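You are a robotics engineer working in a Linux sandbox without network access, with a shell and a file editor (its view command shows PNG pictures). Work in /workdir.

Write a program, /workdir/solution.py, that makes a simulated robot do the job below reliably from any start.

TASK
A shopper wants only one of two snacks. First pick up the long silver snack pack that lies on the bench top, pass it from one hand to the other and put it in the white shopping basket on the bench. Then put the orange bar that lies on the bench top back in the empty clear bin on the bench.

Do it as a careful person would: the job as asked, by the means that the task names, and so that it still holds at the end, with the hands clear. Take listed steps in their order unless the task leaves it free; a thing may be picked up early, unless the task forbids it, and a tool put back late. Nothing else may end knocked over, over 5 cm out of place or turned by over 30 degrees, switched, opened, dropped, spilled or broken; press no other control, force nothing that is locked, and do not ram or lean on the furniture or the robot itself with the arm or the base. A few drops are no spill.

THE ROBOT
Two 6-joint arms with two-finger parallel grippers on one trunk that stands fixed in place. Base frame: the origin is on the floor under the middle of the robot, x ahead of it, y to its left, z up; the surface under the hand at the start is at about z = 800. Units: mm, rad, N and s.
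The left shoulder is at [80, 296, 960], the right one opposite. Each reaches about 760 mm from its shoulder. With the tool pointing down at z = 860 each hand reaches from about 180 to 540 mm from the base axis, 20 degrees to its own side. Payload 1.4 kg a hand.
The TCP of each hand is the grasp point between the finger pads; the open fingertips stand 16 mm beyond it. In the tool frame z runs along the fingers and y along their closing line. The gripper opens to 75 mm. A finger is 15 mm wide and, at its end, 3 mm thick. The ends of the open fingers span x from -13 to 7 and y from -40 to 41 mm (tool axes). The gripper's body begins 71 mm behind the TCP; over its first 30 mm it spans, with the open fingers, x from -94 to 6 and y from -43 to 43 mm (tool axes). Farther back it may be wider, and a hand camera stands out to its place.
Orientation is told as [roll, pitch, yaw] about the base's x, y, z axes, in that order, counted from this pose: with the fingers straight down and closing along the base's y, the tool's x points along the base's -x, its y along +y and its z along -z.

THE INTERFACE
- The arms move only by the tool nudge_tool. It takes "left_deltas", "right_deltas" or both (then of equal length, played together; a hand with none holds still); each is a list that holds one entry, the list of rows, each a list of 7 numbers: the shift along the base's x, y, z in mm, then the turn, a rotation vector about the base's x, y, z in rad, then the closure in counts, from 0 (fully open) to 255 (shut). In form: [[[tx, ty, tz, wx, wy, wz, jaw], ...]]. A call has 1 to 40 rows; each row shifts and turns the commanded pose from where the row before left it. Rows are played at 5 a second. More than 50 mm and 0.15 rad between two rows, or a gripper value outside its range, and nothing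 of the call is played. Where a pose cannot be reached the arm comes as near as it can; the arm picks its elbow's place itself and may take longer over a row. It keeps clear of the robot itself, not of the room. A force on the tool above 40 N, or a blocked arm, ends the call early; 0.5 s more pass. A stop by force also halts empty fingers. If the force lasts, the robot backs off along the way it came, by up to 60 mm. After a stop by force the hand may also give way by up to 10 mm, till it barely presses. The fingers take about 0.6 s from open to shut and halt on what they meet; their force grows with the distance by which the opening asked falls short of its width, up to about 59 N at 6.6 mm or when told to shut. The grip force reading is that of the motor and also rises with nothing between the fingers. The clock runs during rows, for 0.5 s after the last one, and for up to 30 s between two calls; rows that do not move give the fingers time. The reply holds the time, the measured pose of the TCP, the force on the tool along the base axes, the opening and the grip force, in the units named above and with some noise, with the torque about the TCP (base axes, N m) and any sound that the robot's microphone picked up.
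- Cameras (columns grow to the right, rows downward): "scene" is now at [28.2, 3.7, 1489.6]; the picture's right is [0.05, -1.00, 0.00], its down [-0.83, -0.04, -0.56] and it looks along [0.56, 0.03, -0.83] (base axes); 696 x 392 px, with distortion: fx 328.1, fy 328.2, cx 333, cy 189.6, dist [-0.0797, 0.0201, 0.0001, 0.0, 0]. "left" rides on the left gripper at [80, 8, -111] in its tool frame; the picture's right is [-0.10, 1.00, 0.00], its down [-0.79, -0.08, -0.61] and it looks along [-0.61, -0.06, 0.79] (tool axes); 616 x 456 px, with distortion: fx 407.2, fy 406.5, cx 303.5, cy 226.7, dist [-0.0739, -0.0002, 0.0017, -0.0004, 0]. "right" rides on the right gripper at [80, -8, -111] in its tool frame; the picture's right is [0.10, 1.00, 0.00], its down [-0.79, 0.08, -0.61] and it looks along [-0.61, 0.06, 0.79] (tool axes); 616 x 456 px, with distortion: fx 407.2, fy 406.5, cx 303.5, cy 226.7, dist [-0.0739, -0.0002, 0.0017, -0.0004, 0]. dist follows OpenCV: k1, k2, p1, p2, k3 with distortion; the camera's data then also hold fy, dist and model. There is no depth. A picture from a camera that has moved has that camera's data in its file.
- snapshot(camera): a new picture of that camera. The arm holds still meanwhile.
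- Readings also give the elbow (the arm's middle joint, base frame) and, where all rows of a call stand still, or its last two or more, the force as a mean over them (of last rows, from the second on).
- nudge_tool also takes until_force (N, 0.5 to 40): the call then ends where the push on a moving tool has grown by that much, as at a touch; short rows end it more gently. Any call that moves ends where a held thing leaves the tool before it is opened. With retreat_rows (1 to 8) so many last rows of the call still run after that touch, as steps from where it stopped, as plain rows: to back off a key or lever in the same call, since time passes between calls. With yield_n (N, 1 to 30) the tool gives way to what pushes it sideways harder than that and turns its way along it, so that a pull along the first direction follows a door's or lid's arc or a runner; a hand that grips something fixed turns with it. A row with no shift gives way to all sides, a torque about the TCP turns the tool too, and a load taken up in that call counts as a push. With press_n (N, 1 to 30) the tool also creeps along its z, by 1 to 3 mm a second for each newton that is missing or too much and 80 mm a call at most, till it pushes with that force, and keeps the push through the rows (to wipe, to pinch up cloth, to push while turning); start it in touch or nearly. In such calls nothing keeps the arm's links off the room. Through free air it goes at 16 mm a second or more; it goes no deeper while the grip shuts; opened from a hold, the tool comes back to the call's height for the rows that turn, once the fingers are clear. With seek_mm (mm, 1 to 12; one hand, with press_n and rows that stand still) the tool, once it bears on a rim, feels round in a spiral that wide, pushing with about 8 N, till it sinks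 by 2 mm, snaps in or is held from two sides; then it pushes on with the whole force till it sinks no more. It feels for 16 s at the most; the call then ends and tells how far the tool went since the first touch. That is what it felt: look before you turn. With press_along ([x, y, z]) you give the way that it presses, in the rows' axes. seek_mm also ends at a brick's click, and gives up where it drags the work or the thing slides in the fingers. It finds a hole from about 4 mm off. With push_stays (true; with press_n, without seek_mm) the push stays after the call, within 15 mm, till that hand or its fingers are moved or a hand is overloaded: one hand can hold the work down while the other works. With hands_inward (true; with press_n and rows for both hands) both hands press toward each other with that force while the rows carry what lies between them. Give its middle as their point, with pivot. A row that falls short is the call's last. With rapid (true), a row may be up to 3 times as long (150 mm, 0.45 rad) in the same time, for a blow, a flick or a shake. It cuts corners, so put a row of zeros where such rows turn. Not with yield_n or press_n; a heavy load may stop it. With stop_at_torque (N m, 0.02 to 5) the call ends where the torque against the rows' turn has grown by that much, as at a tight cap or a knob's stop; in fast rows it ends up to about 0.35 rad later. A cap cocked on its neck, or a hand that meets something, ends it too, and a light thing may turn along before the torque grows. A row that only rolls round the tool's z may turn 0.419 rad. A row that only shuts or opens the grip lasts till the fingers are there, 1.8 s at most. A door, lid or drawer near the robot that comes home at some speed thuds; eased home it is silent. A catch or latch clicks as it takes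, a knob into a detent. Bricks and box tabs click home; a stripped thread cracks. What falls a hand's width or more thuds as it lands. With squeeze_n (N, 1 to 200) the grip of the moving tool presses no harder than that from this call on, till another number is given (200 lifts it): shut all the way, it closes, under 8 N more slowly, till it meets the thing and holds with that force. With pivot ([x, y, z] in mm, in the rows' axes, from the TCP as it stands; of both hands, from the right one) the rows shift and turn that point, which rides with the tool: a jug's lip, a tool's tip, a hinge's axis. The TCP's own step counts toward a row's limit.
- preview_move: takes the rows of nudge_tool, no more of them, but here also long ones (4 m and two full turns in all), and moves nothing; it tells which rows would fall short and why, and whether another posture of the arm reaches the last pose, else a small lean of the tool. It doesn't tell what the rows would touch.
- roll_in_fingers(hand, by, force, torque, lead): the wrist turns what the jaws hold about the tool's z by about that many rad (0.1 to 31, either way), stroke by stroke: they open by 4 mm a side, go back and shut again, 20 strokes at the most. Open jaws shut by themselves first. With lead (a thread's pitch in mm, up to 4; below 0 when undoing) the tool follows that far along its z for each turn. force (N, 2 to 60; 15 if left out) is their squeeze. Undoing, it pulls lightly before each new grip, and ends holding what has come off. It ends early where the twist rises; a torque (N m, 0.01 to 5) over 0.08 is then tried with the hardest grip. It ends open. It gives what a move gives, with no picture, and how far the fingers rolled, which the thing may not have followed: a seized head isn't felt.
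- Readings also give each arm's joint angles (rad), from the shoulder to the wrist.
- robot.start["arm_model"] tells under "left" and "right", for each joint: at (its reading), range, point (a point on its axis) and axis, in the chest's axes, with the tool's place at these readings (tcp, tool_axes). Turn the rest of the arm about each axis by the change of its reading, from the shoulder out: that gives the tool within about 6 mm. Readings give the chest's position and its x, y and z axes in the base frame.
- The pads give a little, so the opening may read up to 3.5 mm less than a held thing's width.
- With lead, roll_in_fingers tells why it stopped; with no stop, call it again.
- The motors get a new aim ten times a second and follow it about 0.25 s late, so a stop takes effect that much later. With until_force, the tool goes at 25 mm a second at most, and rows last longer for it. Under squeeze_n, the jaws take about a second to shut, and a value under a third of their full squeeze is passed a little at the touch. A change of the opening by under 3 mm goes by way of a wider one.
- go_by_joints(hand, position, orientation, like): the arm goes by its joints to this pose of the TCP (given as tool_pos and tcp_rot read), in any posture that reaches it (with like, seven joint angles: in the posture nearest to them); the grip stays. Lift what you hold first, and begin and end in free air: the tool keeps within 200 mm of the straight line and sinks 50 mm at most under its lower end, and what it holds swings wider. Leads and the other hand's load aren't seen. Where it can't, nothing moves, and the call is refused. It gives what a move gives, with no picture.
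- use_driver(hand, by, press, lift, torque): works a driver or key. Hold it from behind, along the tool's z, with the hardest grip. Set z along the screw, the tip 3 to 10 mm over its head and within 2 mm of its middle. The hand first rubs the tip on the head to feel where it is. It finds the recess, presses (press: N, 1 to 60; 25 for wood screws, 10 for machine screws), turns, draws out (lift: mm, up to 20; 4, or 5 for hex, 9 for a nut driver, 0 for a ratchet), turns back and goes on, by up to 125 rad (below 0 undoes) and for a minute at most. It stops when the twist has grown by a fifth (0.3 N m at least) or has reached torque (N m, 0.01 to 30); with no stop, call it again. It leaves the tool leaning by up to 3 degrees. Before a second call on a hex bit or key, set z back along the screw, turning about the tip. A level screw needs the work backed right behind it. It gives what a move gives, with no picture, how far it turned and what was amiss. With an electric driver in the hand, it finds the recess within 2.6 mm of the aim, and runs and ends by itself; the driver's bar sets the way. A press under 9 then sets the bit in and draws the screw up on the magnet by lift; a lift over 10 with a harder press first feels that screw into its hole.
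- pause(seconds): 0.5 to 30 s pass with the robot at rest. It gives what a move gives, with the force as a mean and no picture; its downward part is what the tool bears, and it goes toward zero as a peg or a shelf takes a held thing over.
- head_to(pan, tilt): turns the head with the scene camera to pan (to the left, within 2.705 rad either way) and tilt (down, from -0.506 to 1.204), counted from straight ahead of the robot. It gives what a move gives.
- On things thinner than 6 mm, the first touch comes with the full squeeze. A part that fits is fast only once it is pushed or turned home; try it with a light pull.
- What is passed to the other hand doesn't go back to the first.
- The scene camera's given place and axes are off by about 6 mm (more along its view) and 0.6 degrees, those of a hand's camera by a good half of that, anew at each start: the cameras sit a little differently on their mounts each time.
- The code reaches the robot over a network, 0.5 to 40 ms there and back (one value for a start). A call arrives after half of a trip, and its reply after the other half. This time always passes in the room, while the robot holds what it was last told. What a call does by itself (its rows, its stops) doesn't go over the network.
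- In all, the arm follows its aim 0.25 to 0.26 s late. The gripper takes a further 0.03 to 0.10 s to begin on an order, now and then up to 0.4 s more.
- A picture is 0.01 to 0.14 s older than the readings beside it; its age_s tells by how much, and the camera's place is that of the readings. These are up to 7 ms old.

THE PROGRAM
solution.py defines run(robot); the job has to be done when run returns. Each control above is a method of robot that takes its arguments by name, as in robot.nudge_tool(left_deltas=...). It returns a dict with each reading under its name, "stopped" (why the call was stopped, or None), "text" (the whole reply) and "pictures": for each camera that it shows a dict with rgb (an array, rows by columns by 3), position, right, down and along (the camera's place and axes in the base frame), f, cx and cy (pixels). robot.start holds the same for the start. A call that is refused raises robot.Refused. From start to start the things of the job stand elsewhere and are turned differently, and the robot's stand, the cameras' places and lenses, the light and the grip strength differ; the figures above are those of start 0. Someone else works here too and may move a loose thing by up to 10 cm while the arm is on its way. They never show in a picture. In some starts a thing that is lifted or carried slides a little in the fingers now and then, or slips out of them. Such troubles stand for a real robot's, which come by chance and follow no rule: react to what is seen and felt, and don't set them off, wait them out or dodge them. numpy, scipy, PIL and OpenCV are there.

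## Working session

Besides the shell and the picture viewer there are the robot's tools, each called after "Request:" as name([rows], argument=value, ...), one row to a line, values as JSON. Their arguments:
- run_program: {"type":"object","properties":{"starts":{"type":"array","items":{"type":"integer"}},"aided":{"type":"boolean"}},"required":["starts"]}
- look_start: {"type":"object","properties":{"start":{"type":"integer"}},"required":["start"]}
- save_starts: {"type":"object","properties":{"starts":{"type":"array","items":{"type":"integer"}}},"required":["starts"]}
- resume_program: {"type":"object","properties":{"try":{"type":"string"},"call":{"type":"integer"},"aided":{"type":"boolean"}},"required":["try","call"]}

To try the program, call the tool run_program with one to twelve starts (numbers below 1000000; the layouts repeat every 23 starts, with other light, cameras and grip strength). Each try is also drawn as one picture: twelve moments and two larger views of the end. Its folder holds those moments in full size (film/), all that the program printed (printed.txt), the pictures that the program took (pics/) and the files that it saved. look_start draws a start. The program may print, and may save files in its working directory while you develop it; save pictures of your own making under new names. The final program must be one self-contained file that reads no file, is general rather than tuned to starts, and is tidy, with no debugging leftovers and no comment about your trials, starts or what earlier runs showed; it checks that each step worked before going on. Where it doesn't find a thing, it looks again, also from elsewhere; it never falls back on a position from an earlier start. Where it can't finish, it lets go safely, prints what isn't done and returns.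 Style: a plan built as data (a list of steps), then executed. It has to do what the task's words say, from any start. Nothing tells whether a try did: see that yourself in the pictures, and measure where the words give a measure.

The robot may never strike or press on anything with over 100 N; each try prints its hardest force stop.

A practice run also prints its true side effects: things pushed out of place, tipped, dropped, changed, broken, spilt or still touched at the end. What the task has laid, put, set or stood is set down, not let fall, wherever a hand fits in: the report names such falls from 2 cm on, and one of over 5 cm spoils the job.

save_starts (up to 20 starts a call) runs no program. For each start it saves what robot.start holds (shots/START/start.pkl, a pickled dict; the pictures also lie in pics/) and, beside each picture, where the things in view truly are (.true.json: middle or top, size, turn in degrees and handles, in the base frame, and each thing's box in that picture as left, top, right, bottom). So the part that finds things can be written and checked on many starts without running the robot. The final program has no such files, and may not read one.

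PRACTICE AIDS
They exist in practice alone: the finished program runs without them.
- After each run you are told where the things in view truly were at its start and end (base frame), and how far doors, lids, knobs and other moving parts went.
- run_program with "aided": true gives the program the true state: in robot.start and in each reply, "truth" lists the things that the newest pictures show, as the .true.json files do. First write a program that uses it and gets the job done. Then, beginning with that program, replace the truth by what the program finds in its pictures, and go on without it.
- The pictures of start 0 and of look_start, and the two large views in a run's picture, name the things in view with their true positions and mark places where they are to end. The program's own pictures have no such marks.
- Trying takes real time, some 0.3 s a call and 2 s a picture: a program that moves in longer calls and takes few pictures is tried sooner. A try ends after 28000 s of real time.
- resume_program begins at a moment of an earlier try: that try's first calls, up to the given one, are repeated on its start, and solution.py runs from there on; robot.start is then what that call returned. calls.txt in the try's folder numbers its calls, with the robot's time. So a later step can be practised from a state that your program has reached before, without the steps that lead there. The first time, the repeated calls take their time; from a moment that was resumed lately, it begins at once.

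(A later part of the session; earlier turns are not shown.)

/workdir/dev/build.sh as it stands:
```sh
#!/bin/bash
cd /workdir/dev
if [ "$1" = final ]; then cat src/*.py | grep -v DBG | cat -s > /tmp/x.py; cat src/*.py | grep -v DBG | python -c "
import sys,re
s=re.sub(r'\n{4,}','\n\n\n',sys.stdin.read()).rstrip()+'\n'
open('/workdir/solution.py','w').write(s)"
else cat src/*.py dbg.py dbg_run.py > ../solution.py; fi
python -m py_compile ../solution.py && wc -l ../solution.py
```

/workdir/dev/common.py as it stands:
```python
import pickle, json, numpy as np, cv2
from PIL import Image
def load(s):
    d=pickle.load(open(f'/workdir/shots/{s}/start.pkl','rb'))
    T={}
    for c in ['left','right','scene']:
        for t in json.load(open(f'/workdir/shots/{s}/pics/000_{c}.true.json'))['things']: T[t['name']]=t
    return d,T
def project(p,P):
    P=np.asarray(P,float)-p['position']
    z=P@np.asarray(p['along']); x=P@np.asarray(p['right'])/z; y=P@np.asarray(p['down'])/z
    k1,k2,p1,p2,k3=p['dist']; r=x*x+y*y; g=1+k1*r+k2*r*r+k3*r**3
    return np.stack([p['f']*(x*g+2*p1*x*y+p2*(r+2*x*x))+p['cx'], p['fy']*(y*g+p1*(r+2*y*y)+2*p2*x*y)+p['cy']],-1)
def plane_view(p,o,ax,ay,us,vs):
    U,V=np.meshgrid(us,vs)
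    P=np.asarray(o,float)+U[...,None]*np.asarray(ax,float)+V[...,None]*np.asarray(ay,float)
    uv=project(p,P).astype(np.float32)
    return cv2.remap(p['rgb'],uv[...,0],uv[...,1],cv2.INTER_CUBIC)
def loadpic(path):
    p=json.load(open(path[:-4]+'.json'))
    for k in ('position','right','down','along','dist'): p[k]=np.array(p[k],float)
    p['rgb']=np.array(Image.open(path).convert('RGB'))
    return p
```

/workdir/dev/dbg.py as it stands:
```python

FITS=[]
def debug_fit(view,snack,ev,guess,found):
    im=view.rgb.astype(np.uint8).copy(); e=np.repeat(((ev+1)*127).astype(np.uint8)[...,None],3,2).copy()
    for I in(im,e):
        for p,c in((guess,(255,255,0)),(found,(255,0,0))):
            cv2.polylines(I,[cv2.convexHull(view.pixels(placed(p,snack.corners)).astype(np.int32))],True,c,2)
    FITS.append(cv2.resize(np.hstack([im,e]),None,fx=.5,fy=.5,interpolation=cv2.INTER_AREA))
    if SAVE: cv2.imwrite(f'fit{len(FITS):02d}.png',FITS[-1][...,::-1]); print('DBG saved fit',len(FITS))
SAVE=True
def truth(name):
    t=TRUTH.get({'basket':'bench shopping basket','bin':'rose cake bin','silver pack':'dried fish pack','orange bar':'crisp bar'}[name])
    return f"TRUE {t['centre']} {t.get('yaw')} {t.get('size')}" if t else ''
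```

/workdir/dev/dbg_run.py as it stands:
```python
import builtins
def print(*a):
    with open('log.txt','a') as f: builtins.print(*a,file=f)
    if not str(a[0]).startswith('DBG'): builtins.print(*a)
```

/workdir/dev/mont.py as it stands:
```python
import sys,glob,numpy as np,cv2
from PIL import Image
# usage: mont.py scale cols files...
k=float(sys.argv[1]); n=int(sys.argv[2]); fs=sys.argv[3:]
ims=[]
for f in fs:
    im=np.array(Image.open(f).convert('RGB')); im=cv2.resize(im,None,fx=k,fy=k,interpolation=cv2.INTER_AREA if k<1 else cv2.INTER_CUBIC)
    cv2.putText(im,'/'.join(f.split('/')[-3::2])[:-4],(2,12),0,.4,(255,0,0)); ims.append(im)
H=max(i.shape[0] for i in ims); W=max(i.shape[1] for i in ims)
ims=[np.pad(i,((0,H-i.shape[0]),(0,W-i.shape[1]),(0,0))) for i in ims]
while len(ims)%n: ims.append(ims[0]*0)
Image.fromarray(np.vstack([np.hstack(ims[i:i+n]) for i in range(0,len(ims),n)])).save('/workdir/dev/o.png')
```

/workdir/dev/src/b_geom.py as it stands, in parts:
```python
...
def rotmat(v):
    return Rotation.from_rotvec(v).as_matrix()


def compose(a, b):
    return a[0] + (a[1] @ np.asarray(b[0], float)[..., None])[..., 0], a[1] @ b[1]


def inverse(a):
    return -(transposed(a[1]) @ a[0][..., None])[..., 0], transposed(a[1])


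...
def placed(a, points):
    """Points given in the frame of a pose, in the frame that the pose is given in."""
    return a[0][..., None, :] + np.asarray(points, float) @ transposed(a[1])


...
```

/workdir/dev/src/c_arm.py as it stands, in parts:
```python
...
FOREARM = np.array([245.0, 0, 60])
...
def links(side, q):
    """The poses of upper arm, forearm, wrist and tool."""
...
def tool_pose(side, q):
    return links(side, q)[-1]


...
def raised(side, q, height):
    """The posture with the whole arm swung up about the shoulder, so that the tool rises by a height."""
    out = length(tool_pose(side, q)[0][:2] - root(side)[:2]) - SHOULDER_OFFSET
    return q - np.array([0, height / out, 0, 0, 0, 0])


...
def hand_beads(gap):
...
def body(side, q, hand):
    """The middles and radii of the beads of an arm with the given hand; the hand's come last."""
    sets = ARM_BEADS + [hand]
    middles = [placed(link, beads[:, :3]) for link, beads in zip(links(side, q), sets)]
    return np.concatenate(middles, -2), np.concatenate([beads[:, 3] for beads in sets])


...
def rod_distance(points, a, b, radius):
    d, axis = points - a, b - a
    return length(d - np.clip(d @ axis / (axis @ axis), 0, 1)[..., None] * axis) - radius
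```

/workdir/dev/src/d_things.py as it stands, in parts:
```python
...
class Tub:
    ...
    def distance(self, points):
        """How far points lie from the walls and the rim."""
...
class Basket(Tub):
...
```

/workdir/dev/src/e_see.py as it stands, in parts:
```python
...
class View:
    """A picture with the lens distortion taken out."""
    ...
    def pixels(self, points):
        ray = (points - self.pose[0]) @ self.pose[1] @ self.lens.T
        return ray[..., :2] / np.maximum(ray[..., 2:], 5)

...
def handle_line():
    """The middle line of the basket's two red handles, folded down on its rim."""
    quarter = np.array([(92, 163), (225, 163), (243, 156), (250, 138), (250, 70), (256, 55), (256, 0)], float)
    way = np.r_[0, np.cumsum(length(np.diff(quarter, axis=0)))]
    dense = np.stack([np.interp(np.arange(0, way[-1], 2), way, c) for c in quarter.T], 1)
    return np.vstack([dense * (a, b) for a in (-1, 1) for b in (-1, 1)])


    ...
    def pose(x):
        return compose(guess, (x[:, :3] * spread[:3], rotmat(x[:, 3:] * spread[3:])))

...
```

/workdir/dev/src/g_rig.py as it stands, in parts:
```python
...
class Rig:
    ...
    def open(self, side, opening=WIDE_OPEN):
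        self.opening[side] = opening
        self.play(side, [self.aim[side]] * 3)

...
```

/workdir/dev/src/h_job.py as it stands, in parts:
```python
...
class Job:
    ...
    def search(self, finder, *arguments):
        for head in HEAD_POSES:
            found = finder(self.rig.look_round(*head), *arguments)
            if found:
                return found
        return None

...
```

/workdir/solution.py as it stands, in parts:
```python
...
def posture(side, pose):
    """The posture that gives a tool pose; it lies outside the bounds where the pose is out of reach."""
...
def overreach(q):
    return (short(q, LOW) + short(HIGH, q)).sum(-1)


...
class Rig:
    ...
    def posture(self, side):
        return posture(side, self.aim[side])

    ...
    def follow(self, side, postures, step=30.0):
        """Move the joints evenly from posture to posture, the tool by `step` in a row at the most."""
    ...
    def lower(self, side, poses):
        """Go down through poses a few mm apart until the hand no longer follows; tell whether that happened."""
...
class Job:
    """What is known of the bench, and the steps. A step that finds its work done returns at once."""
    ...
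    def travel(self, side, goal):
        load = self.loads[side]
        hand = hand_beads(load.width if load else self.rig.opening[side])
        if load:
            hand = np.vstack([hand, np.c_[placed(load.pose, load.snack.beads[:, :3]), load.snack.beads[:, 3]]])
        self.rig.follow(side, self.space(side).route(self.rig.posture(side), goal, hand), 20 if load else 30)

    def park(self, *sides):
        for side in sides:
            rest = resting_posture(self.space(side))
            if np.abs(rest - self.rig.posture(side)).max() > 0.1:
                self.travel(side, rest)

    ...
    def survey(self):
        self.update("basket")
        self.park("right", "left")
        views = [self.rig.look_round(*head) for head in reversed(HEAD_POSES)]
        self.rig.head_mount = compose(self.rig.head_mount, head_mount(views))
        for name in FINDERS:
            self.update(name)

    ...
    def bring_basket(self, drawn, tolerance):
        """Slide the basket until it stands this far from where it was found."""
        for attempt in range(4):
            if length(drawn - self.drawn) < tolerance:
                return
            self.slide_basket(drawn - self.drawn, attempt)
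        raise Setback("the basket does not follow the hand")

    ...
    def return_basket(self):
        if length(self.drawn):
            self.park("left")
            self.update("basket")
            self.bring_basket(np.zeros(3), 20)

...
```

Request:
run_program(starts=[1,2,3,4,5,6], aided=true)

```text
start 1: the program ran to its end; ended at 216 s after 135 calls; force stops 0; side effects: none; picture: runs/010_start1/film.png
truly, at the start (base frame, mm): dried fish pack middle [410.0, -50.0, 810.0], turned -90.0 degrees; bench shopping basket middle [774.0, 279.0, 935.0], turned 34.0 degrees; crisp bar middle [410.0, -270.0, 814.0], turned -90.0 degrees; rose cake bin middle [771.0, -215.0, 862.0], turned -104.0 degrees; calculator middle [400.0, -550.0, 810.0], turned -90.0 degrees; left basket handle middle [601.0, 161.0, 1077.0], turned to -0.0 degrees (shut 0.0, open 120.0); second bench drawer middle [540.0, 154.0, 564.0], slid to 0.0 (shut 0.0, open 455.0)
truly, at the end (base frame, mm): dried fish pack middle [688.0, 257.0, 814.0], turned 110.0 degrees; bench shopping basket middle [774.0, 290.0, 935.0], turned 37.0 degrees; crisp bar middle [709.0, -254.0, 818.0], turned 178.0 degrees; rose cake bin middle [771.0, -215.0, 862.0], turned -104.0 degrees; calculator middle [400.0, -550.0, 810.0], turned -90.0 degrees; bars key middle [642.0, -468.0, 880.0], slid to -0.0 (shut 0.0, open 3.0); bags key middle [642.0, -518.0, 880.0], slid to -0.0 (shut 0.0, open 3.0); left basket handle middle [607.0, 164.0, 1077.0], turned to -0.0 degrees (shut 0.0, open 120.0); right carton flap middle [485.0, 695.0, 1214.0], turned to 12.0 degrees (shut 0.0, open 270.0); crackers key middle [642.0, -567.0, 880.0], slid to -0.0 (shut 0.0, open 3.0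)
truly, parts that move: left basket handle turns from 0 (shut) to 120 (open) degrees: -0 at the start, -0 to -0 on the way, -0 at the end; second bench drawer slides from 0 (shut) to 455 (open) mm: 0 at the start, 0 to 0 on the way, 0 at the end; right carton flap turns from 0 (shut) to 270 (open) degrees: 12 at the start, 12 to 12 on the way, 12 at the end; bars key slides from 0 (shut) to 3 (open) mm: -0 at the start, -0 to -0 on the way, -0 at the end; bags key slides from 0 (shut) to 3 (open) mm: -0 at the start, -0 to -0 on the way, -0 at the end; crackers key slides from 0 (shut) to 3 (open) mm: -0 at the start, -0 to -0 on the way, -0 at the end; right basket handle turns from 0 (shut) to 120 (open) degrees: -0 at the start, -0 to -0 on the way, -0 at the end; tare key slides from 0 (shut) to 3 (open) mm: -0 at the start, -0 to -0 on the way, -0 at the end

start 2: the program ran to its end; ended at 219 s after 136 calls; force stops 0; side effects: none; picture: runs/010_start2/film.png
truly, at the start (base frame, mm): dried fish pack middle [360.0, 0.0, 810.0], turned -90.0 degrees; bench shopping basket middle [704.0, 382.0, 935.0], turned -84.0 degrees; crisp bar middle [360.0, -220.0, 814.0], turned -90.0 degrees; rose cake bin middle [669.0, -170.0, 862.0], turned -90.0 degrees; calculator middle [350.0, -500.0, 810.0], turned -90.0 degrees; bars key middle [592.0, -418.0, 880.0], slid to -0.0 (shut 0.0, open 3.0); bags key middle [592.0, -468.0, 880.0], slid to -0.0 (shut 0.0, open 3.0); crackers key middle [592.0, -517.0, 880.0], slid to -0.0 (shut 0.0, open 3.0); second bench drawer middle [490.0, 204.0, 564.0], slid to 0.0 (shut 0.0, open 455.0); price scale middle [761.0, -590.0, 992.0], turned -90.0 degrees
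truly, at the end (base frame, mm): dried fish pack middle [729.0, 292.0, 829.0], turned 139.0 degrees; bench shopping basket middle [701.0, 368.0, 935.0], turned -92.0 degrees; crisp bar middle [661.0, -203.0, 818.0], turned -141.0 degrees; rose cake bin middle [669.0, -170.0, 862.0], turned -90.0 degrees; calculator middle [350.0, -500.0, 810.0], turned -90.0 degrees; bars key middle [592.0, -418.0, 880.0], slid to -0.0 (shut 0.0, open 3.0); bags key middle [592.0, -468.0, 880.0], slid to -0.0 (shut 0.0, open 3.0); crackers key middle [592.0, -517.0, 880.0], slid to -0.0 (shut 0.0, open 3.0); tare key middle [592.0, -567.0, 880.0], slid to -0.0 (shut 0.0, open 3.0); print key middle [592.0, -616.0, 880.0], slid to -0.0 (shut 0.0, open 3.0); right carton flap middle [435.0, 745.0, 1214.0], turned to 12.0 degrees (shut 0.0, open 270.0)
truly, parts that move: bars key slides from 0 (shut) to 3 (open) mm: -0 at the start, -0 to -0 on the way, -0 at the end; bags key slides from 0 (shut) to 3 (open) mm: -0 at the start, -0 to -0 on the way, -0 at the end; crackers key slides from 0 (shut) to 3 (open) mm: -0 at the start, -0 to -0 on the way, -0 at the end; second bench drawer slides from 0 (shut) to 455 (open) mm: 0 at the start, 0 to 0 on the way, 0 at the end; right carton flap turns from 0 (shut) to 270 (open) degrees: 12 at the start, 12 to 12 on the way, 12 at the end; tare key slides from 0 (shut) to 3 (open) mm: -0 at the start, -0 to -0 on the way, -0 at the end; print key slides from 0 (shut) to 3 (open) mm: -0 at the start, -0 to -0 on the way, -0 at the end; left basket handle turns from 0 (shut) to 120 (open) degrees: -0 at the start, -0 to -0 on the way, -0 at the end

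start 3: the program ran to its end; ended at 234 s after 147 calls; force stops 0; side effects: none; picture: runs/010_start3/film.png
truly, at the start (base frame, mm): dried fish pack middle [360.0, 0.0, 810.0], turned -90.0 degrees; bench shopping basket middle [726.0, 315.0, 935.0], turned 0.0 degrees; crisp bar middle [360.0, -220.0, 814.0], turned -90.0 degrees; rose cake bin middle [688.0, -169.0, 862.0], turned -92.0 degrees; calculator middle [350.0, -500.0, 810.0], turned -90.0 degrees; bags key middle [592.0, -468.0, 880.0], slid to -0.0 (shut 0.0, open 3.0); left basket handle middle [517.0, 316.0, 1077.0], turned to -0.0 degrees (shut 0.0, open 120.0); crackers key middle [592.0, -517.0, 880.0], slid to -0.0 (shut 0.0, open 3.0); second bench drawer middle [490.0, 204.0, 564.0], slid to 0.0 (shut 0.0, open 455.0); price scale middle [761.0, -590.0, 992.0], turned -90.0 degrees
truly, at the end (base frame, mm): dried fish pack middle [641.0, 347.0, 829.0], turned -47.0 degrees; bench shopping basket middle [725.0, 318.0, 935.0], turned 2.0 degrees; crisp bar middle [609.0, -172.0, 818.0], turned -89.0 degrees; rose cake bin middle [688.0, -169.0, 862.0], turned -92.0 degrees; calculator middle [350.0, -500.0, 810.0], turned -90.0 degrees; left basket handle middle [516.0, 312.0, 1077.0], turned to -0.0 degrees (shut 0.0, open 120.0); bars key middle [592.0, -418.0, 880.0], slid to -0.0 (shut 0.0, open 3.0); bags key middle [592.0, -468.0, 880.0], slid to -0.0 (shut 0.0, open 3.0); crackers key middle [592.0, -517.0, 880.0], slid to -0.0 (shut 0.0, open 3.0); tare key middle [592.0, -567.0, 880.0], slid to -0.0 (shut 0.0, open 3.0); print key middle [592.0, -616.0, 880.0], slid to -0.0 (shut 0.0, open 3.0); right carton flap middle [435.0, 745.0, 1214.0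], turned to 12.0 degrees (shut 0.0, open 270.0)
truly, parts that move: bags key slides from 0 (shut) to 3 (open) mm: -0 at the start, -0 to -0 on the way, -0 at the end; left basket handle turns from 0 (shut) to 120 (open) degrees: -0 at the start, -0 to 0.8 on the way, -0 at the end; crackers key slides from 0 (shut) to 3 (open) mm: -0 at the start, -0 to -0 on the way, -0 at the end; second bench drawer slides from 0 (shut) to 455 (open) mm: 0 at the start, 0 to 0 on the way, 0 at the end; right carton flap turns from 0 (shut) to 270 (open) degrees: 12 at the start, 12 to 12 on the way, 12 at the end; bars key slides from 0 (shut) to 3 (open) mm: -0 at the start, -0 to -0 on the way, -0 at the end; tare key slides from 0 (shut) to 3 (open) mm: -0 at the start, -0 to -0 on the way, -0 at the end; print key slides from 0 (shut) to 3 (open) mm: -0 at the start, -0 to -0 on the way, -0 at the end

start 4: the program ran to its end; ended at 226 s after 141 calls; force stops 0; side effects: none; picture: runs/010_start4/film.png
truly, at the start (base frame, mm): dried fish pack middle [410.0, -100.0, 810.0], turned -90.0 degrees; bench shopping basket middle [732.0, 163.0, 935.0], turned -179.0 degrees; crisp bar middle [410.0, -320.0, 814.0], turned -90.0 degrees; rose cake bin middle [725.0, -283.0, 862.0], turned 100.0 degrees; calculator middle [400.0, -600.0, 810.0], turned -90.0 degrees; right basket handle middle [523.0, 159.0, 1077.0], turned to -0.0 degrees (shut 0.0, open 120.0); bars key middle [642.0, -518.0, 880.0], slid to -0.0 (shut 0.0, open 3.0); second bench drawer middle [540.0, 104.0, 564.0], slid to 0.0 (shut 0.0, open 455.0)
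truly, at the end (base frame, mm): dried fish pack middle [663.0, 113.0, 814.0], turned -77.0 degrees; bench shopping basket middle [723.0, 154.0, 935.0], turned 180.0 degrees; crisp bar middle [675.0, -255.0, 818.0], turned -19.0 degrees; rose cake bin middle [725.0, -283.0, 862.0], turned 100.0 degrees; calculator middle [400.0, -600.0, 810.0], turned -90.0 degrees; right basket handle middle [514.0, 154.0, 1077.0], turned to -0.0 degrees (shut 0.0, open 120.0); right carton flap middle [485.0, 645.0, 1214.0], turned to 12.0 degrees (shut 0.0, open 270.0); bars key middle [642.0, -518.0, 880.0], slid to -0.0 (shut 0.0, open 3.0); bags key middle [642.0, -568.0, 880.0], slid to -0.0 (shut 0.0, open 3.0)
truly, parts that move: right basket handle turns from 0 (shut) to 120 (open) degrees: -0 at the start, -0 to 0.4 on the way, -0 at the end; bars key slides from 0 (shut) to 3 (open) mm: -0 at the start, -0 to -0 on the way, -0 at the end; second bench drawer slides from 0 (shut) to 455 (open) mm: 0 at the start, 0 to 0 on the way, 0 at the end; right carton flap turns from 0 (shut) to 270 (open) degrees: 12 at the start, 12 to 12 on the way, 12 at the end; bags key slides from 0 (shut) to 3 (open) mm: -0 at the start, -0 to -0 on the way, -0 at the end; left basket handle turns from 0 (shut) to 120 (open) degrees: -0 at the start, -0 to -0 on the way, -0 at the end; third bench drawer slides from 0 (shut) to 455 (open) mm: 0 at the start, 0 to 0 on the way, 0 at the end; crackers key slides from 0 (shut) to 3 (open) mm: -0 at the start, -0 to -0 on the way, -0 at the end

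start 5: the program ran to its end; ended at 220 s after 144 calls; force stops 0; side effects: none; picture: runs/010_start5/film.png
truly, at the start (base frame, mm): dried fish pack middle [410.0, -50.0, 810.0], turned -90.0 degrees; bench shopping basket middle [698.0, 272.0, 935.0], turned 150.0 degrees; crisp bar middle [410.0, -270.0, 814.0], turned -90.0 degrees; rose cake bin middle [723.0, -231.0, 862.0], turned -105.0 degrees; calculator middle [400.0, -550.0, 810.0], turned -90.0 degrees; right basket handle middle [518.0, 378.0, 1077.0], turned to -0.0 degrees (shut 0.0, open 120.0); bars key middle [642.0, -468.0, 880.0], slid to -0.0 (shut 0.0, open 3.0); bags key middle [642.0, -518.0, 880.0], slid to -0.0 (shut 0.0, open 3.0)
truly, at the end (base frame, mm): dried fish pack middle [618.0, 304.0, 829.0], turned -5.0 degrees; bench shopping basket middle [703.0, 270.0, 935.0], turned 149.0 degrees; crisp bar middle [702.0, -176.0, 818.0], turned -42.0 degrees; rose cake bin middle [723.0, -231.0, 862.0], turned -105.0 degrees; right basket handle middle [523.0, 378.0, 1077.0], turned to -0.0 degrees (shut 0.0, open 120.0); calculator middle [400.0, -550.0, 810.0], turned -90.0 degrees; bars key middle [642.0, -468.0, 880.0], slid to -0.0 (shut 0.0, open 3.0); bags key middle [642.0, -518.0, 880.0], slid to -0.0 (shut 0.0, open 3.0); right carton flap middle [485.0, 695.0, 1214.0], turned to 12.0 degrees (shut 0.0, open 270.0); crackers key middle [642.0, -567.0, 880.0], slid to -0.0 (shut 0.0, open 3.0)
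truly, parts that move: right basket handle turns from 0 (shut) to 120 (open) degrees: -0 at the start, -0 to 0.2 on the way, -0 at the end; bars key slides from 0 (shut) to 3 (open) mm: -0 at the start, -0 to -0 on the way, -0 at the end; bags key slides from 0 (shut) to 3 (open) mm: -0 at the start, -0 to -0 on the way, -0 at the end; right carton flap turns from 0 (shut) to 270 (open) degrees: 12 at the start, 12 to 12 on the way, 12 at the end; crackers key slides from 0 (shut) to 3 (open) mm: -0 at the start, -0 to -0 on the way, -0 at the end; second bench drawer slides from 0 (shut) to 455 (open) mm: 0 at the start, 0 to 0 on the way, 0 at the end; left basket handle turns from 0 (shut) to 120 (open) degrees: -0 at the start, -0 to -0 on the way, -0 at the end; third bench drawer slides from 0 (shut) to 455 (open) mm: 0 at the start, 0 to 0 on the way, 0 at the end

start 6: the program ran to its end; ended at 230 s after 146 calls; force stops 0; side effects: none; picture: runs/010_start6/film.png
truly, at the start (base frame, mm): dried fish pack middle [460.0, 0.0, 810.0], turned -90.0 degrees; bench shopping basket middle [750.0, 271.0, 935.0], turned -15.0 degrees; crisp bar middle [460.0, -220.0, 814.0], turned -90.0 degrees; rose cake bin middle [787.0, -178.0, 862.0], turned -79.0 degrees; calculator middle [450.0, -500.0, 810.0], turned -90.0 degrees; left basket handle middle [548.0, 327.0, 1077.0], turned to -0.0 degrees (shut 0.0, open 120.0); top bench drawer middle [590.0, 204.0, 686.0], slid to 0.0 (shut 0.0, open 455.0); left bench cupboard door middle [399.0, -405.0, 457.0], turned to 0.0 degrees (shut 0.0, open 108.0); second bench drawer middle [590.0, 204.0, 564.0], slid to 0.0 (shut 0.0, open 455.0)
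truly, at the end (base frame, mm): dried fish pack middle [705.0, 329.0, 814.0], turned 47.0 degrees; bench shopping basket middle [752.0, 258.0, 935.0], turned -21.0 degrees; crisp bar middle [751.0, -204.0, 818.0], turned -153.0 degrees; rose cake bin middle [787.0, -178.0, 862.0], turned -79.0 degrees; calculator middle [450.0, -500.0, 810.0], turned -90.0 degrees; left basket handle middle [556.0, 334.0, 1077.0], turned to -0.0 degrees (shut 0.0, open 120.0)
truly, parts that move: left basket handle turns from 0 (shut) to 120 (open) degrees: -0 at the start, -0 to 1.7 on the way, -0 at the end; top bench drawer slides from 0 (shut) to 455 (open) mm: 0 at the start, 0 to 0 on the way, 0 at the end; left bench cupboard door turns from 0 (shut) to 108 (open) degrees: 0 at the start, 0 to 0 on the way, 0 at the end; second bench drawer slides from 0 (shut) to 455 (open) mm: 0 at the start, 0 to 0 on the way, 0 at the end; bars key slides from 0 (shut) to 3 (open) mm: -0 at the start, -0 to -0 on the way, -0 at the end; right basket handle turns from 0 (shut) to 120 (open) degrees: -0 at the start, -0 to -0 on the way, -0 at the end; third bench drawer slides from 0 (shut) to 455 (open) mm: 0 at the start, 0 to 0 on the way, 0 at the end; bags key slides from 0 (shut) to 3 (open) mm: -0 at the start, -0 to -0 on the way, -0 at the end
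```

```bash
cd /workdir/dev; cat > dig.py <<'E'
import sys,re,glob,numpy as np
for d in sorted(sum((glob.glob(f'/workdir/runs/{a}*') for a in sys.argv[1:]),[]),key=lambda d:(d.split('_')[0],int(d.split('start')[-1]))):
    L=open(d+'/log.txt').read().splitlines(); o=[]; fits=[]; mx=(0,''); routes=[]; step=''
    for i,l in enumerate(L):
        w=l.split()
        if not l.startswith('DBG'): o.append('!!'+l); continue
        if w[1]=='====': step=' '.join(w[2:5])
        if w[1]=='fit': fits.append(w[-1].lstrip('0'))
        if w[1]=='draw' and not L[i+1].startswith('DBG draw'): o.append(f'draw {w[2]}/{w[3]}')
        if w[1]=='lay': o.append(f'lay {float(w[-1]):.0f}')
        if w[1]=='down':
            m=re.search(r'TRUE \[(.*?)\]',l); n=0
            o.append('down '+(m.group(1).split()[-1] if m else '')+' lag'+re.search(r'lag (\[.*?\])',L[i-1]).group(1).replace('.','').replace('  ',' '))
        if w[1]=='route': routes.append(w[-1])
        m=re.search(r'lag \[(.*?)\] F \[(.*?)\]',l)
        if m:
            g=np.linalg.norm(np.array(m.group(1).split(),float)[:2])
            if g>mx[0]: mx=(round(g),w[1]+' '+step)
            t=l.split('gap')[1].split(None,1)
            if len(t)>1: o.append('<'+w[1]+' '+t[1][:150]+'>')
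    print(d.split('/')[-1],'|'.join(o),'\n    fits',' '.join(fits),'routes',' '.join(routes),'xylag',mx)
E
python dig.py 010
```

```text
010_start1 draw 150/21|lay 33|<129.3 the left forearm leant on something, up to 7 N>|down 848.0 lag[ 3 -2 18]|<130.6 the left forearm leant on something, up to 7 N>|<132.7 the left forearm leant on something, up to 7 N>|lay 7|down 824.0 lag[ 3 3 11] 
    fits .99 .98 .99 .98 .89 .94 .94 .93 .98 .95 1.0 .99 .98 .97 .96 routes 21 21 12 30 31 22 22 34 45 xylag (11, '157.7 have the basket')
010_start2 draw 180/17|lay 15|down 829.0 lag[ 4 -0 11]|lay 2|down 823.0 lag[ 3 2 16] 
    fits .99 .98 .98 .98 .96 .88 .75 .71 .85 1.0 1.0 .95 .93 .93 .94 routes 40 26 26 -6 24 39 26 26 41 45 xylag (11, '158.9 have the basket')
010_start3 draw 120/20|lay 25|down 830.0 lag[ 7 2 21]|lay 2|down 820.0 lag[ 5 3 17] 
    fits 1.0 .97 .98 .98 .9 .97 .96 .92 .98 .89 1.0 .92 .96 .94 .92 routes 26 52 26 26 21 32 29 34 26 26 35 45 xylag (14, '72.0 bring the basket')
010_start4 draw 150/12|lay 12|down 830.0 lag[ 6 -3 23]|lay 4|down 823.0 lag[ 5 -3 12] 
    fits .99 .98 .96 .96 .97 .96 .97 .91 .99 .99 .99 .87 .92 .93 .95 routes 55 26 26 21 8 30 36 26 26 28 32 xylag (13, '67.4 bring the basket')
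010_start5 draw 90/15|lay 23|down 830.0 lag[ 6 0 17]|lay 4|down 828.0 lag[ 5 -1 13] 
    fits .99 1.0 .97 .97 .78 .96 .91 .92 .98 .99 1.0 .92 .95 .92 .87 routes 26 26 26 33 35 26 26 24 xylag (13, '62.6 bring the basket')
010_start6 draw 150/14|lay 19|down 830.0 lag[ 8 4 23]|lay 13|down 828.0 lag[ 4 1 12] 
    fits 1.0 .98 .95 .96 .92 .76 .89 .94 .89 1.0 1.0 .92 .95 .95 .95 routes 45 26 26 -1 27 32 26 26 35 xylag (12, '70.8 bring the basket')
```

```bash
cd /workdir/runs; sed -n '/==== pass/,/==== have the basket/p' 010_start1/log.txt | cut -c5-200; sed -n '/==== pass/,/==== have the pack/p' 010_start2/log.txt | cut -c5-200; cd 010_start1; python ../../dev/mont.py .7 3 pics/08[5-9]*.png pics/09*.png pics/10[0-4]*left.png
```

```text
==== pass the pack to the left hand
78.1 left [ 250.  402. 1013.] lag [ 2. -1.  4.] F [ 0. -0.  1.] gap 74.5 
fit [-14.25   1.34   9.7   -0.01   0.16  -0.03] 33546 27866 0.89
saved fit 5
held [-11.38  -0.22   2.22] [[-0.9, -0.05, 0.42], [-0.03, 1.0, 0.05], [-0.43, 0.03, -0.9]] [364.82 -53.85 892.92] TRUE [375.0, -38.0, 890.0] -21.0 [49.0, 20.0, 166.0]
meeting [ 0.38  0.27  2.08  0.35  0.76 -0.19] [[359. -63. 891.]] [[0.7, 0.69, 0.19], [-0.67, 0.54, 0.51], [0.25, -0.48, 0.84]] [40.] [0.]
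80.2 right [349. -68. 884.] lag [-2.  1. -3.] F [ 5.  1. -1.] gap 49.0 
fit [12.99 -0.34 -7.3  -0.02 -0.11  0.02] 34871 41137 0.94
saved fit 6
held [-20.02  -1.4   14.31] [[-0.95, -0.02, 0.32], [0.0, 1.0, 0.06], [-0.32, 0.06, -0.95]] [364.67 -49.45 884.04] TRUE [373.0, -49.0, 881.0] -37.0 [49.0, 20.0, 166.0]
route left 0 [45. 12.] 12
90.7 left [350.  14. 964.] lag [2. 0. 7.] F [0. 0. 1.] gap 74.5 
91.6 left [342.  16. 935.] lag [ 1. -0.  3.] F [1. 1. 2.] gap 74.5 
fit [ 5.3   5.   33.07 -0.07 -0.01  0.01] 10631 8840 0.94
saved fit 7
93.9 left [397. -33. 925.] lag [-2.  3. -3.] F [-3.  3.  1.] gap 74.5 
94.9 left [400. -36. 931.] lag [0. 2. 1.] F [-2.  2. -0.] gap 74.5 
fit [-13.     4.74  -6.33  -0.     0.    -0.02] 20524 19280 0.93
saved fit 8
96.2 left [387. -36. 921.] lag [1. 2. 1.] F [0. 0. 2.] gap 74.5 
100.8 left [386. -34. 917.] lag [-0.  4. -3.] F [-1.  0.  1.] gap 20.3 
101.7 left [386. -34. 916.] lag [-0.  4. -3.] F [-0.  0.  1.] gap 20.3 
103.0 right [350. -69. 884.] lag [-1.  1. -3.] F [ 4.  0. -1.] gap 74.9 
104.8 right [ 345. -111.  916.] lag [-3. -0. -7.] F [-0.  2. -2.] gap 74.9 
108.2 right [ 254. -402. 1013.] lag [5. 0. 5.] F [2. 0. 2.] gap 74.9 
==== have the pack in the left hand
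==== put the pack in the basket
tub basket [624. 287. 800.] 36 TRUE [625.0, 287.0, 935.0] 36.0 [496.0, 336.0, 271.0]
fit [-5.92  2.26  3.94 -0.   -0.01 -0.09] 19925 19373 0.98
saved fit 9
held [45.92 -3.94 -2.26] [[-1.0, -0.01, 0.09], [-0.09, 0.0, -1.0], [0.01, -1.0, -0.01]] [350.79 -64.71 907.5 ] TRUE [372.0, -51.0, 881.0] -39.0 [49.0, 20.0, 166.0]
lay [ 0.02  0.9   1.    0.89 -0.02 -0.26] 32.706206663396415
route left 0 [74. 30.] 30
119.8 left [ 570.  219. 1160.] lag [-1. -2.  0.] F [-6. -0. -5.] gap 19.6 
123.4 left [586. 292. 911.] lag [-0. -2.  2.] F [-7. -1. -1.] gap 19.6 
fit [-6.75 -5.39 -0.64 -0.   -0.01 -0.  ] 18167 20841 0.95
saved fit 10
held [53.14 -3.26  2.48] [[-1.0, -0.02, 0.1], [-0.1, 0.01, -1.0], [0.02, -1.0, -0.01]] [541.36 274.19 887.24] TRUE [545.0, 276.0, 872.0] -1.0 [49.0, 20.0, 166.0]
125.5 left [583. 292. 884.] lag [ 2. -1.  9.] F [-2. -1.  2.] gap 19.6 
126.3 left [583. 292. 882.] lag [ 2. -1. 11.] F [ 1. -1.  2.] gap 19.6 
127.0 left [581. 292. 876.] lag [ 1. -1.  9.] F [-6. -0.  1.] gap 19.6 
127.8 left [581. 291. 874.] lag [ 1. -2. 11.] F [-9. -1.  1.] gap 19.6 
128.5 left [581. 292. 874.] lag [ 2. -1. 15.] F [-3.  0.  2.] gap 19.6 
129.3 left [581. 291. 873.] lag [ 3. -2. 18.] F [-10.   1.   2.] gap 19.6  the left forearm leant on something, up to 7 N
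down TRUE [533.0, 277.0, 848.0] -11.0 [49.0, 20.0, 166.0]
130.6 left [580. 292. 873.] lag [ 3. -1. 18.] F [-13.   0.   2.] gap 44.4  the left forearm leant on something, up to 7 N
132.7 left [585. 293. 911.] lag [-2.  0. -8.] F [ 7. -0.  0.] gap 44.4  the left forearm leant on something, up to 7 N
route left 0 [31. 45.] 31
140.7 left [ 249.  404. 1009.] lag [ 2.  1. -0.] F [-1. -3. -2.] gap 44.4 
==== have the basket in its place
==== pass the pack to the left hand
80.9 left [ 246.  400. 1023.] lag [ 1. -2.  2.] F [ 0. -2.  2.] gap 74.6 
fit [-19.76   1.83  14.49  -0.     0.14  -0.02] 28160 23237 0.96
saved fit 5
held [-12.94   4.69   2.85] [[-0.88, -0.06, 0.47], [-0.06, 1.0, 0.01], [-0.47, -0.02, -0.88]] [323.26 -14.37 904.9 ] TRUE [336.0, 7.0, 900.0] -7.0 [49.0, 20.0, 166.0]
meeting [ 0.39  0.56  1.83  0.74  1.24 -0.56] [[319. -25. 904.]] [[0.5, 0.83, 0.26], [-0.56, 0.08, 0.82], [0.66, -0.55, 0.51]] [40.] [0.]
82.7 right [313. -33. 889.] lag [-0.  0. -6.] F [ 7. -0. -1.] gap 49.4 
fit [-26.67   0.7   14.58   0.04   0.16  -0.03] 48223 30263 0.88
saved fit 6
held [  3.76   6.57 -22.49] [[-0.79, -0.07, 0.6], [-0.11, 0.99, -0.02], [-0.6, -0.08, -0.8]] [314.97 -54.28 899.97] TRUE [333.0, -3.0, 893.0] -8.0 [49.0, 20.0, 166.0]
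route left 0 [40. -6.] -6
92.1 left [293.  -9. 974.] lag [2. 1. 4.] F [1. 0. 2.] gap 74.6 
fit [26.9  10.91  2.89  0.   -0.18  0.03] 9499 6875 0.75
saved fit 7
94.2 left [341.   3. 926.] lag [-1.  0.  2.] F [-4.  3.  0.] gap 74.6 
fit [ 6.27 -8.41 -2.01  0.01 -0.01  0.01] 17131 18927 0.71
saved fit 8
95.2 left [348.   9. 921.] lag [-1. -0.  3.] F [-1.  0.  1.] gap 74.6 
96.1 left [349.   7. 920.] lag [-0. -1.  5.] F [-0.  0.  1.] gap 74.6 
100.7 left [350.   7. 918.] lag [ 1. -2.  2.] F [-1.  2. -1.] gap 20.4 
101.6 left [350.   7. 918.] lag [ 1. -2.  2.] F [-1.  2. -0.] gap 20.4 
102.9 right [312. -34. 890.] lag [-1. -0. -5.] F [ 3.  0. -1.] gap 74.9 
104.6 right [330. -80. 916.] lag [-3.  2.  3.] F [-4.  0.  0.] gap 74.9 
109.4 right [ 249. -401. 1010.] lag [1. 2. 1.] F [ 2. -1.  2.] gap 74.9 
==== have the pack in the left hand
```

View /workdir/dev/o.png

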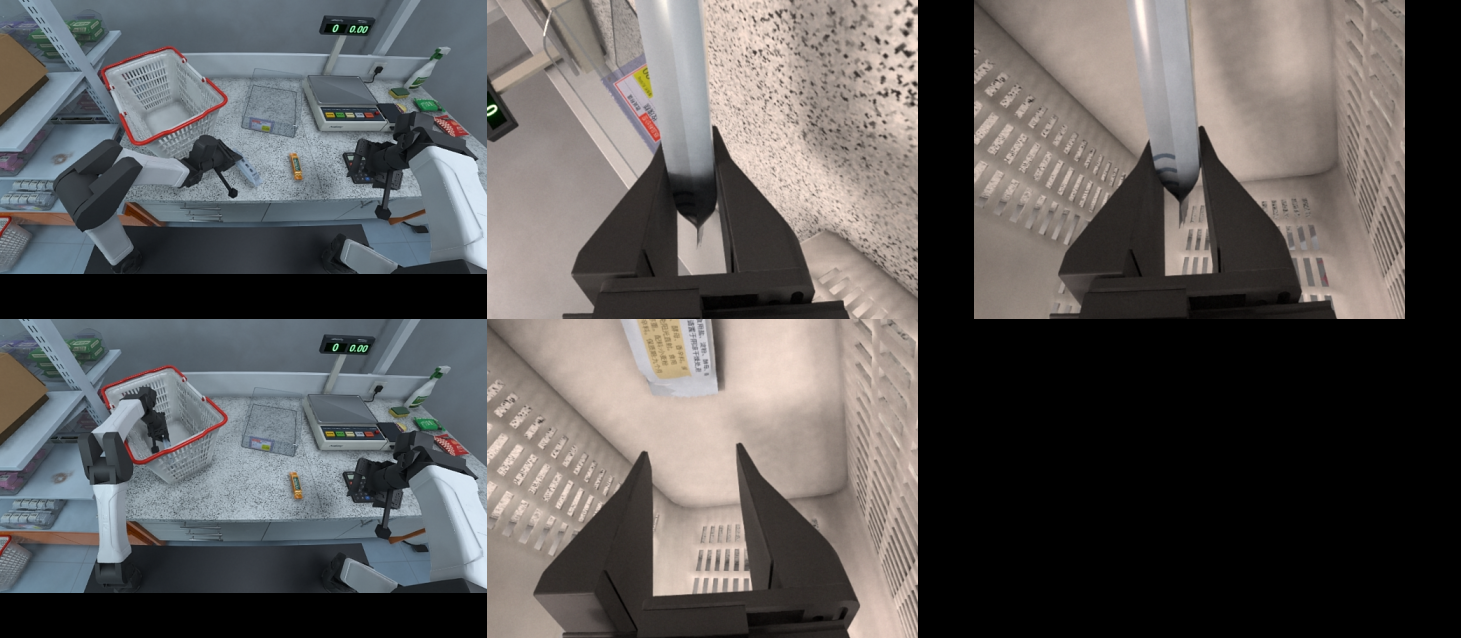

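```bash
cd /workdir/dev; grep -n "129\.[0-9]" ../runs/010_start1/calls.txt | cut -c1-600; cat > t6.py <<'E'
from lib import *
import re
def rimpts(B):
    return B.at+np.c_[handle_line(),np.full(len(handle_line()),277)]@B.axes.T
for s in range(7):
    d=glob.glob(f'../runs/0[01][09]_start{s}')[-1]; L=open(d+'/log.txt').read().splitlines()
    i=[k for k,l in enumerate(L) if l.startswith('DBG lay')][0]; q=np.array(re.search(r'\[(.*?)\]',L[i]).group(1).split(),float)
    j=[k for k,l in enumerate(L) if l.startswith('DBG down')][0]; z=float(re.search(r'\[(.*?)\]',L[j-1]).group(1).split()[2])
    t=[l for l in L[:i] if 'tub basket' in l][-1]; c=eval(re.search(r'TRUE (\[.*?\])',t).group(1)); yaw=float(t.split('TRUE')[1].split(']')[1].split()[0])
    B=Basket(c[0],c[1],np.radians(yaw)); z0=tool_pose('left',q)[0][2]; q2=raised('left',q,z-z0)
    P,R=body('left',q2,hand_beads(20)); g=B.distance(P)-R
    f=links('left',q2)[1]; r=placed(inverse(f),rimpts(B)); k=np.argmin(rod_distance(r,np.zeros(3),FOREARM,0))
    print(s,q,round(z0),z,'model gap',g.min().round(),g.argmin(),'rim in forearm',r[k].round(),'dist to chord',rod_distance(r,np.zeros(3),FOREARM,0).min().round())
E
python t6.py; python mont.py 1.6 1 ../runs/010_start1/film/*0[67]*.png; ls ../runs/010_start1/film
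```

```text
86:86 129.3 s nudge_tool
0 [ 0.3   0.83  1.23  1.12  0.09 -1.96] 832 823.0 model gap 27.0 2 rim in forearm [ 86.  -5. -17.] dist to chord 37.0
1 [ 0.02  0.9   1.    0.89 -0.02 -0.26] 862 873.0 model gap 25.0 22 rim in forearm [109.   4. -20.] dist to chord 45.0
2 [ 0.09  0.85  1.21  1.08  0.   -2.  ] 832 833.0 model gap 30.0 6 rim in forearm [ 94. -80. -15.] dist to chord 88.0
3 [-0.06  0.9   1.08  0.97  0.1   0.71] 843 831.0 model gap 21.0 6 rim in forearm [ 75.   0. -11.] dist to chord 29.0
4 [-0.08  0.86  1.3   0.64 -0.37 -0.65] 828 838.0 model gap 30.0 6 rim in forearm [ 80.  -1. -19.] dist to chord 38.0
5 [ 0.11  0.89  1.07  0.9  -0.1  -0.29] 848 835.0 model gap 17.0 2 rim in forearm [ 81.   4. -12.] dist to chord 31.0
6 [-0.19  0.88  1.2   0.77  0.38  0.7 ] 843 844.0 model gap 23.0 2 rim in forearm [ 72.   2. -19.] dist to chord 36.0
00_0s.png
01_12s.png
02_20s.png
03_29s.png
04_49s.png
05_77s.png
06_102s.png
07_124s.png
08_149s.png
09_168s.png
10_190s.png
11_216s.png
```

```bash
cd /workdir/dev; ls ../runs/010_start1/pics/*scene.png | tr '\n' ' '; grep mount ../runs/010_start1/log.txt; cat > t7.py <<'E'
from lib import *
import re
def overlay(d,pic,side,q,gap=20):
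    x=np.array(re.search(r'mount \[(.*?)\]',open(d+'/log.txt').read()).group(1).split(),float)
    v=View(loadpic(pic)); v.pose=compose(v.pose,(x[:3],rotmat(x[3:]/57)))
    k=3; im=cv2.resize(np.clip(v.rgb*1.4,0,255).astype(np.uint8),None,fx=k,fy=k,interpolation=cv2.INTER_CUBIC)
    P,R=body(side,q,hand_beads(gap))
    for p,r in zip(P,R):
        c=v.pixels(p)*k; cv2.circle(im,tuple(c.astype(int)),int(k*328*r/((p-v.pose[0])@v.pose[1][:,2])),(0,255,0),1)
    return im
if __name__=='__main__':
    d='../runs/010_start1'; pic=sorted(glob.glob(d+'/pics/09*scene.png'))[0]
    im=overlay(d,pic,'left',raised('left',np.array([0.02,.9,1,.89,-.02,-.26]),50))
    Image.fromarray(im[150:900,250:1100]).save('o.png')
E
python t7.py
```

```text
../runs/010_start1/pics/000_scene.png ../runs/010_start1/pics/003_scene.png ../runs/010_start1/pics/009_scene.png ../runs/010_start1/pics/012_scene.png ../runs/010_start1/pics/015_scene.png ../runs/010_start1/pics/018_scene.png ../runs/010_start1/pics/021_scene.png ../runs/010_start1/pics/022_scene.png ../runs/010_start1/pics/023_scene.png ../runs/010_start1/pics/025_scene.png ../runs/010_start1/pics/047_scene.png ../runs/010_start1/pics/065_scene.png ../runs/010_start1/pics/088_scene.png ../runs/010_start1/pics/094_scene.png ../runs/010_start1/pics/107_scene.png ../runs/010_start1/pics/121_scene.png ../runs/010_start1/pics/123_scene.png ../runs/010_start1/pics/144_scene.png ../runs/010_start1/pics/149_scene.png DBG mount [  6.2  -6.7 -14.5   0.2   0.2   0.2] 4436 0.45
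```

View /workdir/dev/o.png

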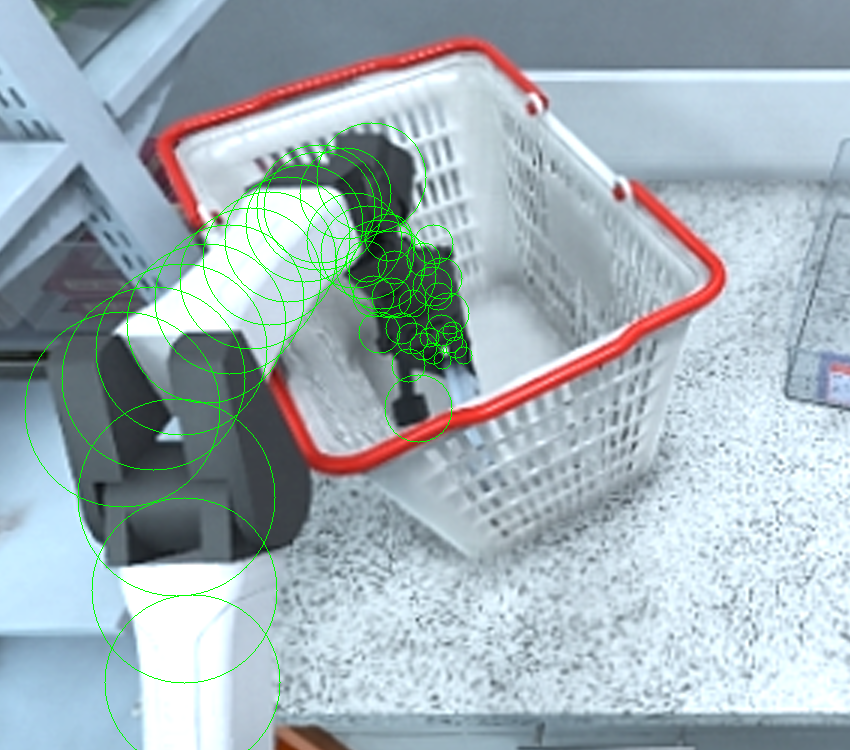

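```bash
cd /workdir/dev; cat > x1.py <<'E'

def run(robot):
    job=Job(robot); job.survey(); rig=job.rig; B=job.tubs['basket']
    rim=B.at+np.c_[handle_line(),np.full(len(handle_line()),277)]@B.axes.T
    def inf(q):
        r=placed(inverse(links('left',q)[1]),rim); r=r[r[:,0]<300]; return r[np.argmin(np.abs(r[:,1]))]
    for a in (150,190,230):
        f=lambda x: inf(np.array([.15,x[0],x[1],.5,0,0]))[[0,2]]-(a,-40)
        x=least_squares(f,[.8,1.]).x; q=np.array([.15,x[0],x[1],.5,-.3,0]); 
        job.travel('left',raised('left',q,30)); rig.follow('left',[q],6)
        rig.lower('left',[tool_pose('left',raised('left',q,h)) for h in range(-4,-130,-4)])
        print(a,q.round(2),inf(posture('left',rig.pose('left'))).round(),[l for l in rig.reading['text'].split('\n') if 'leant' in l])
        rig.follow('left',[raised('left',q,30)],10)
    job.park('left'); job.bring_basket(np.array([-110.,0,0]),25); B=job.tubs['basket']
    rim=B.at+np.c_[handle_line(),np.full(len(handle_line()),277)]@B.axes.T
    for a in (55,80,110):
        f=lambda x: inf(np.array([.15,x[0],x[1],.5,0,0]))[[0,2]]-(a,-50)
        x=least_squares(f,[.8,1.]).x; q=np.array([.15,x[0],x[1],.9,-.3,0]); 
        if overreach(q)>0: print('skip',a,q); continue
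        job.travel('left',raised('left',q,30)); rig.follow('left',[q],6)
        rig.lower('left',[tool_pose('left',raised('left',q,h)) for h in range(-4,-130,-4)])
        print(a,q.round(2),inf(posture('left',rig.pose('left'))).round(),rig.pose('left')[0],[l for l in rig.reading['text'].split('\n') if 'leant' in l])
        rig.follow('left',[raised('left',q,30)],10)
    job.park('left'); job.return_basket()
E
./build.sh; cat x1.py >> ../solution.py
```

```text
1060 ../solution.py
```

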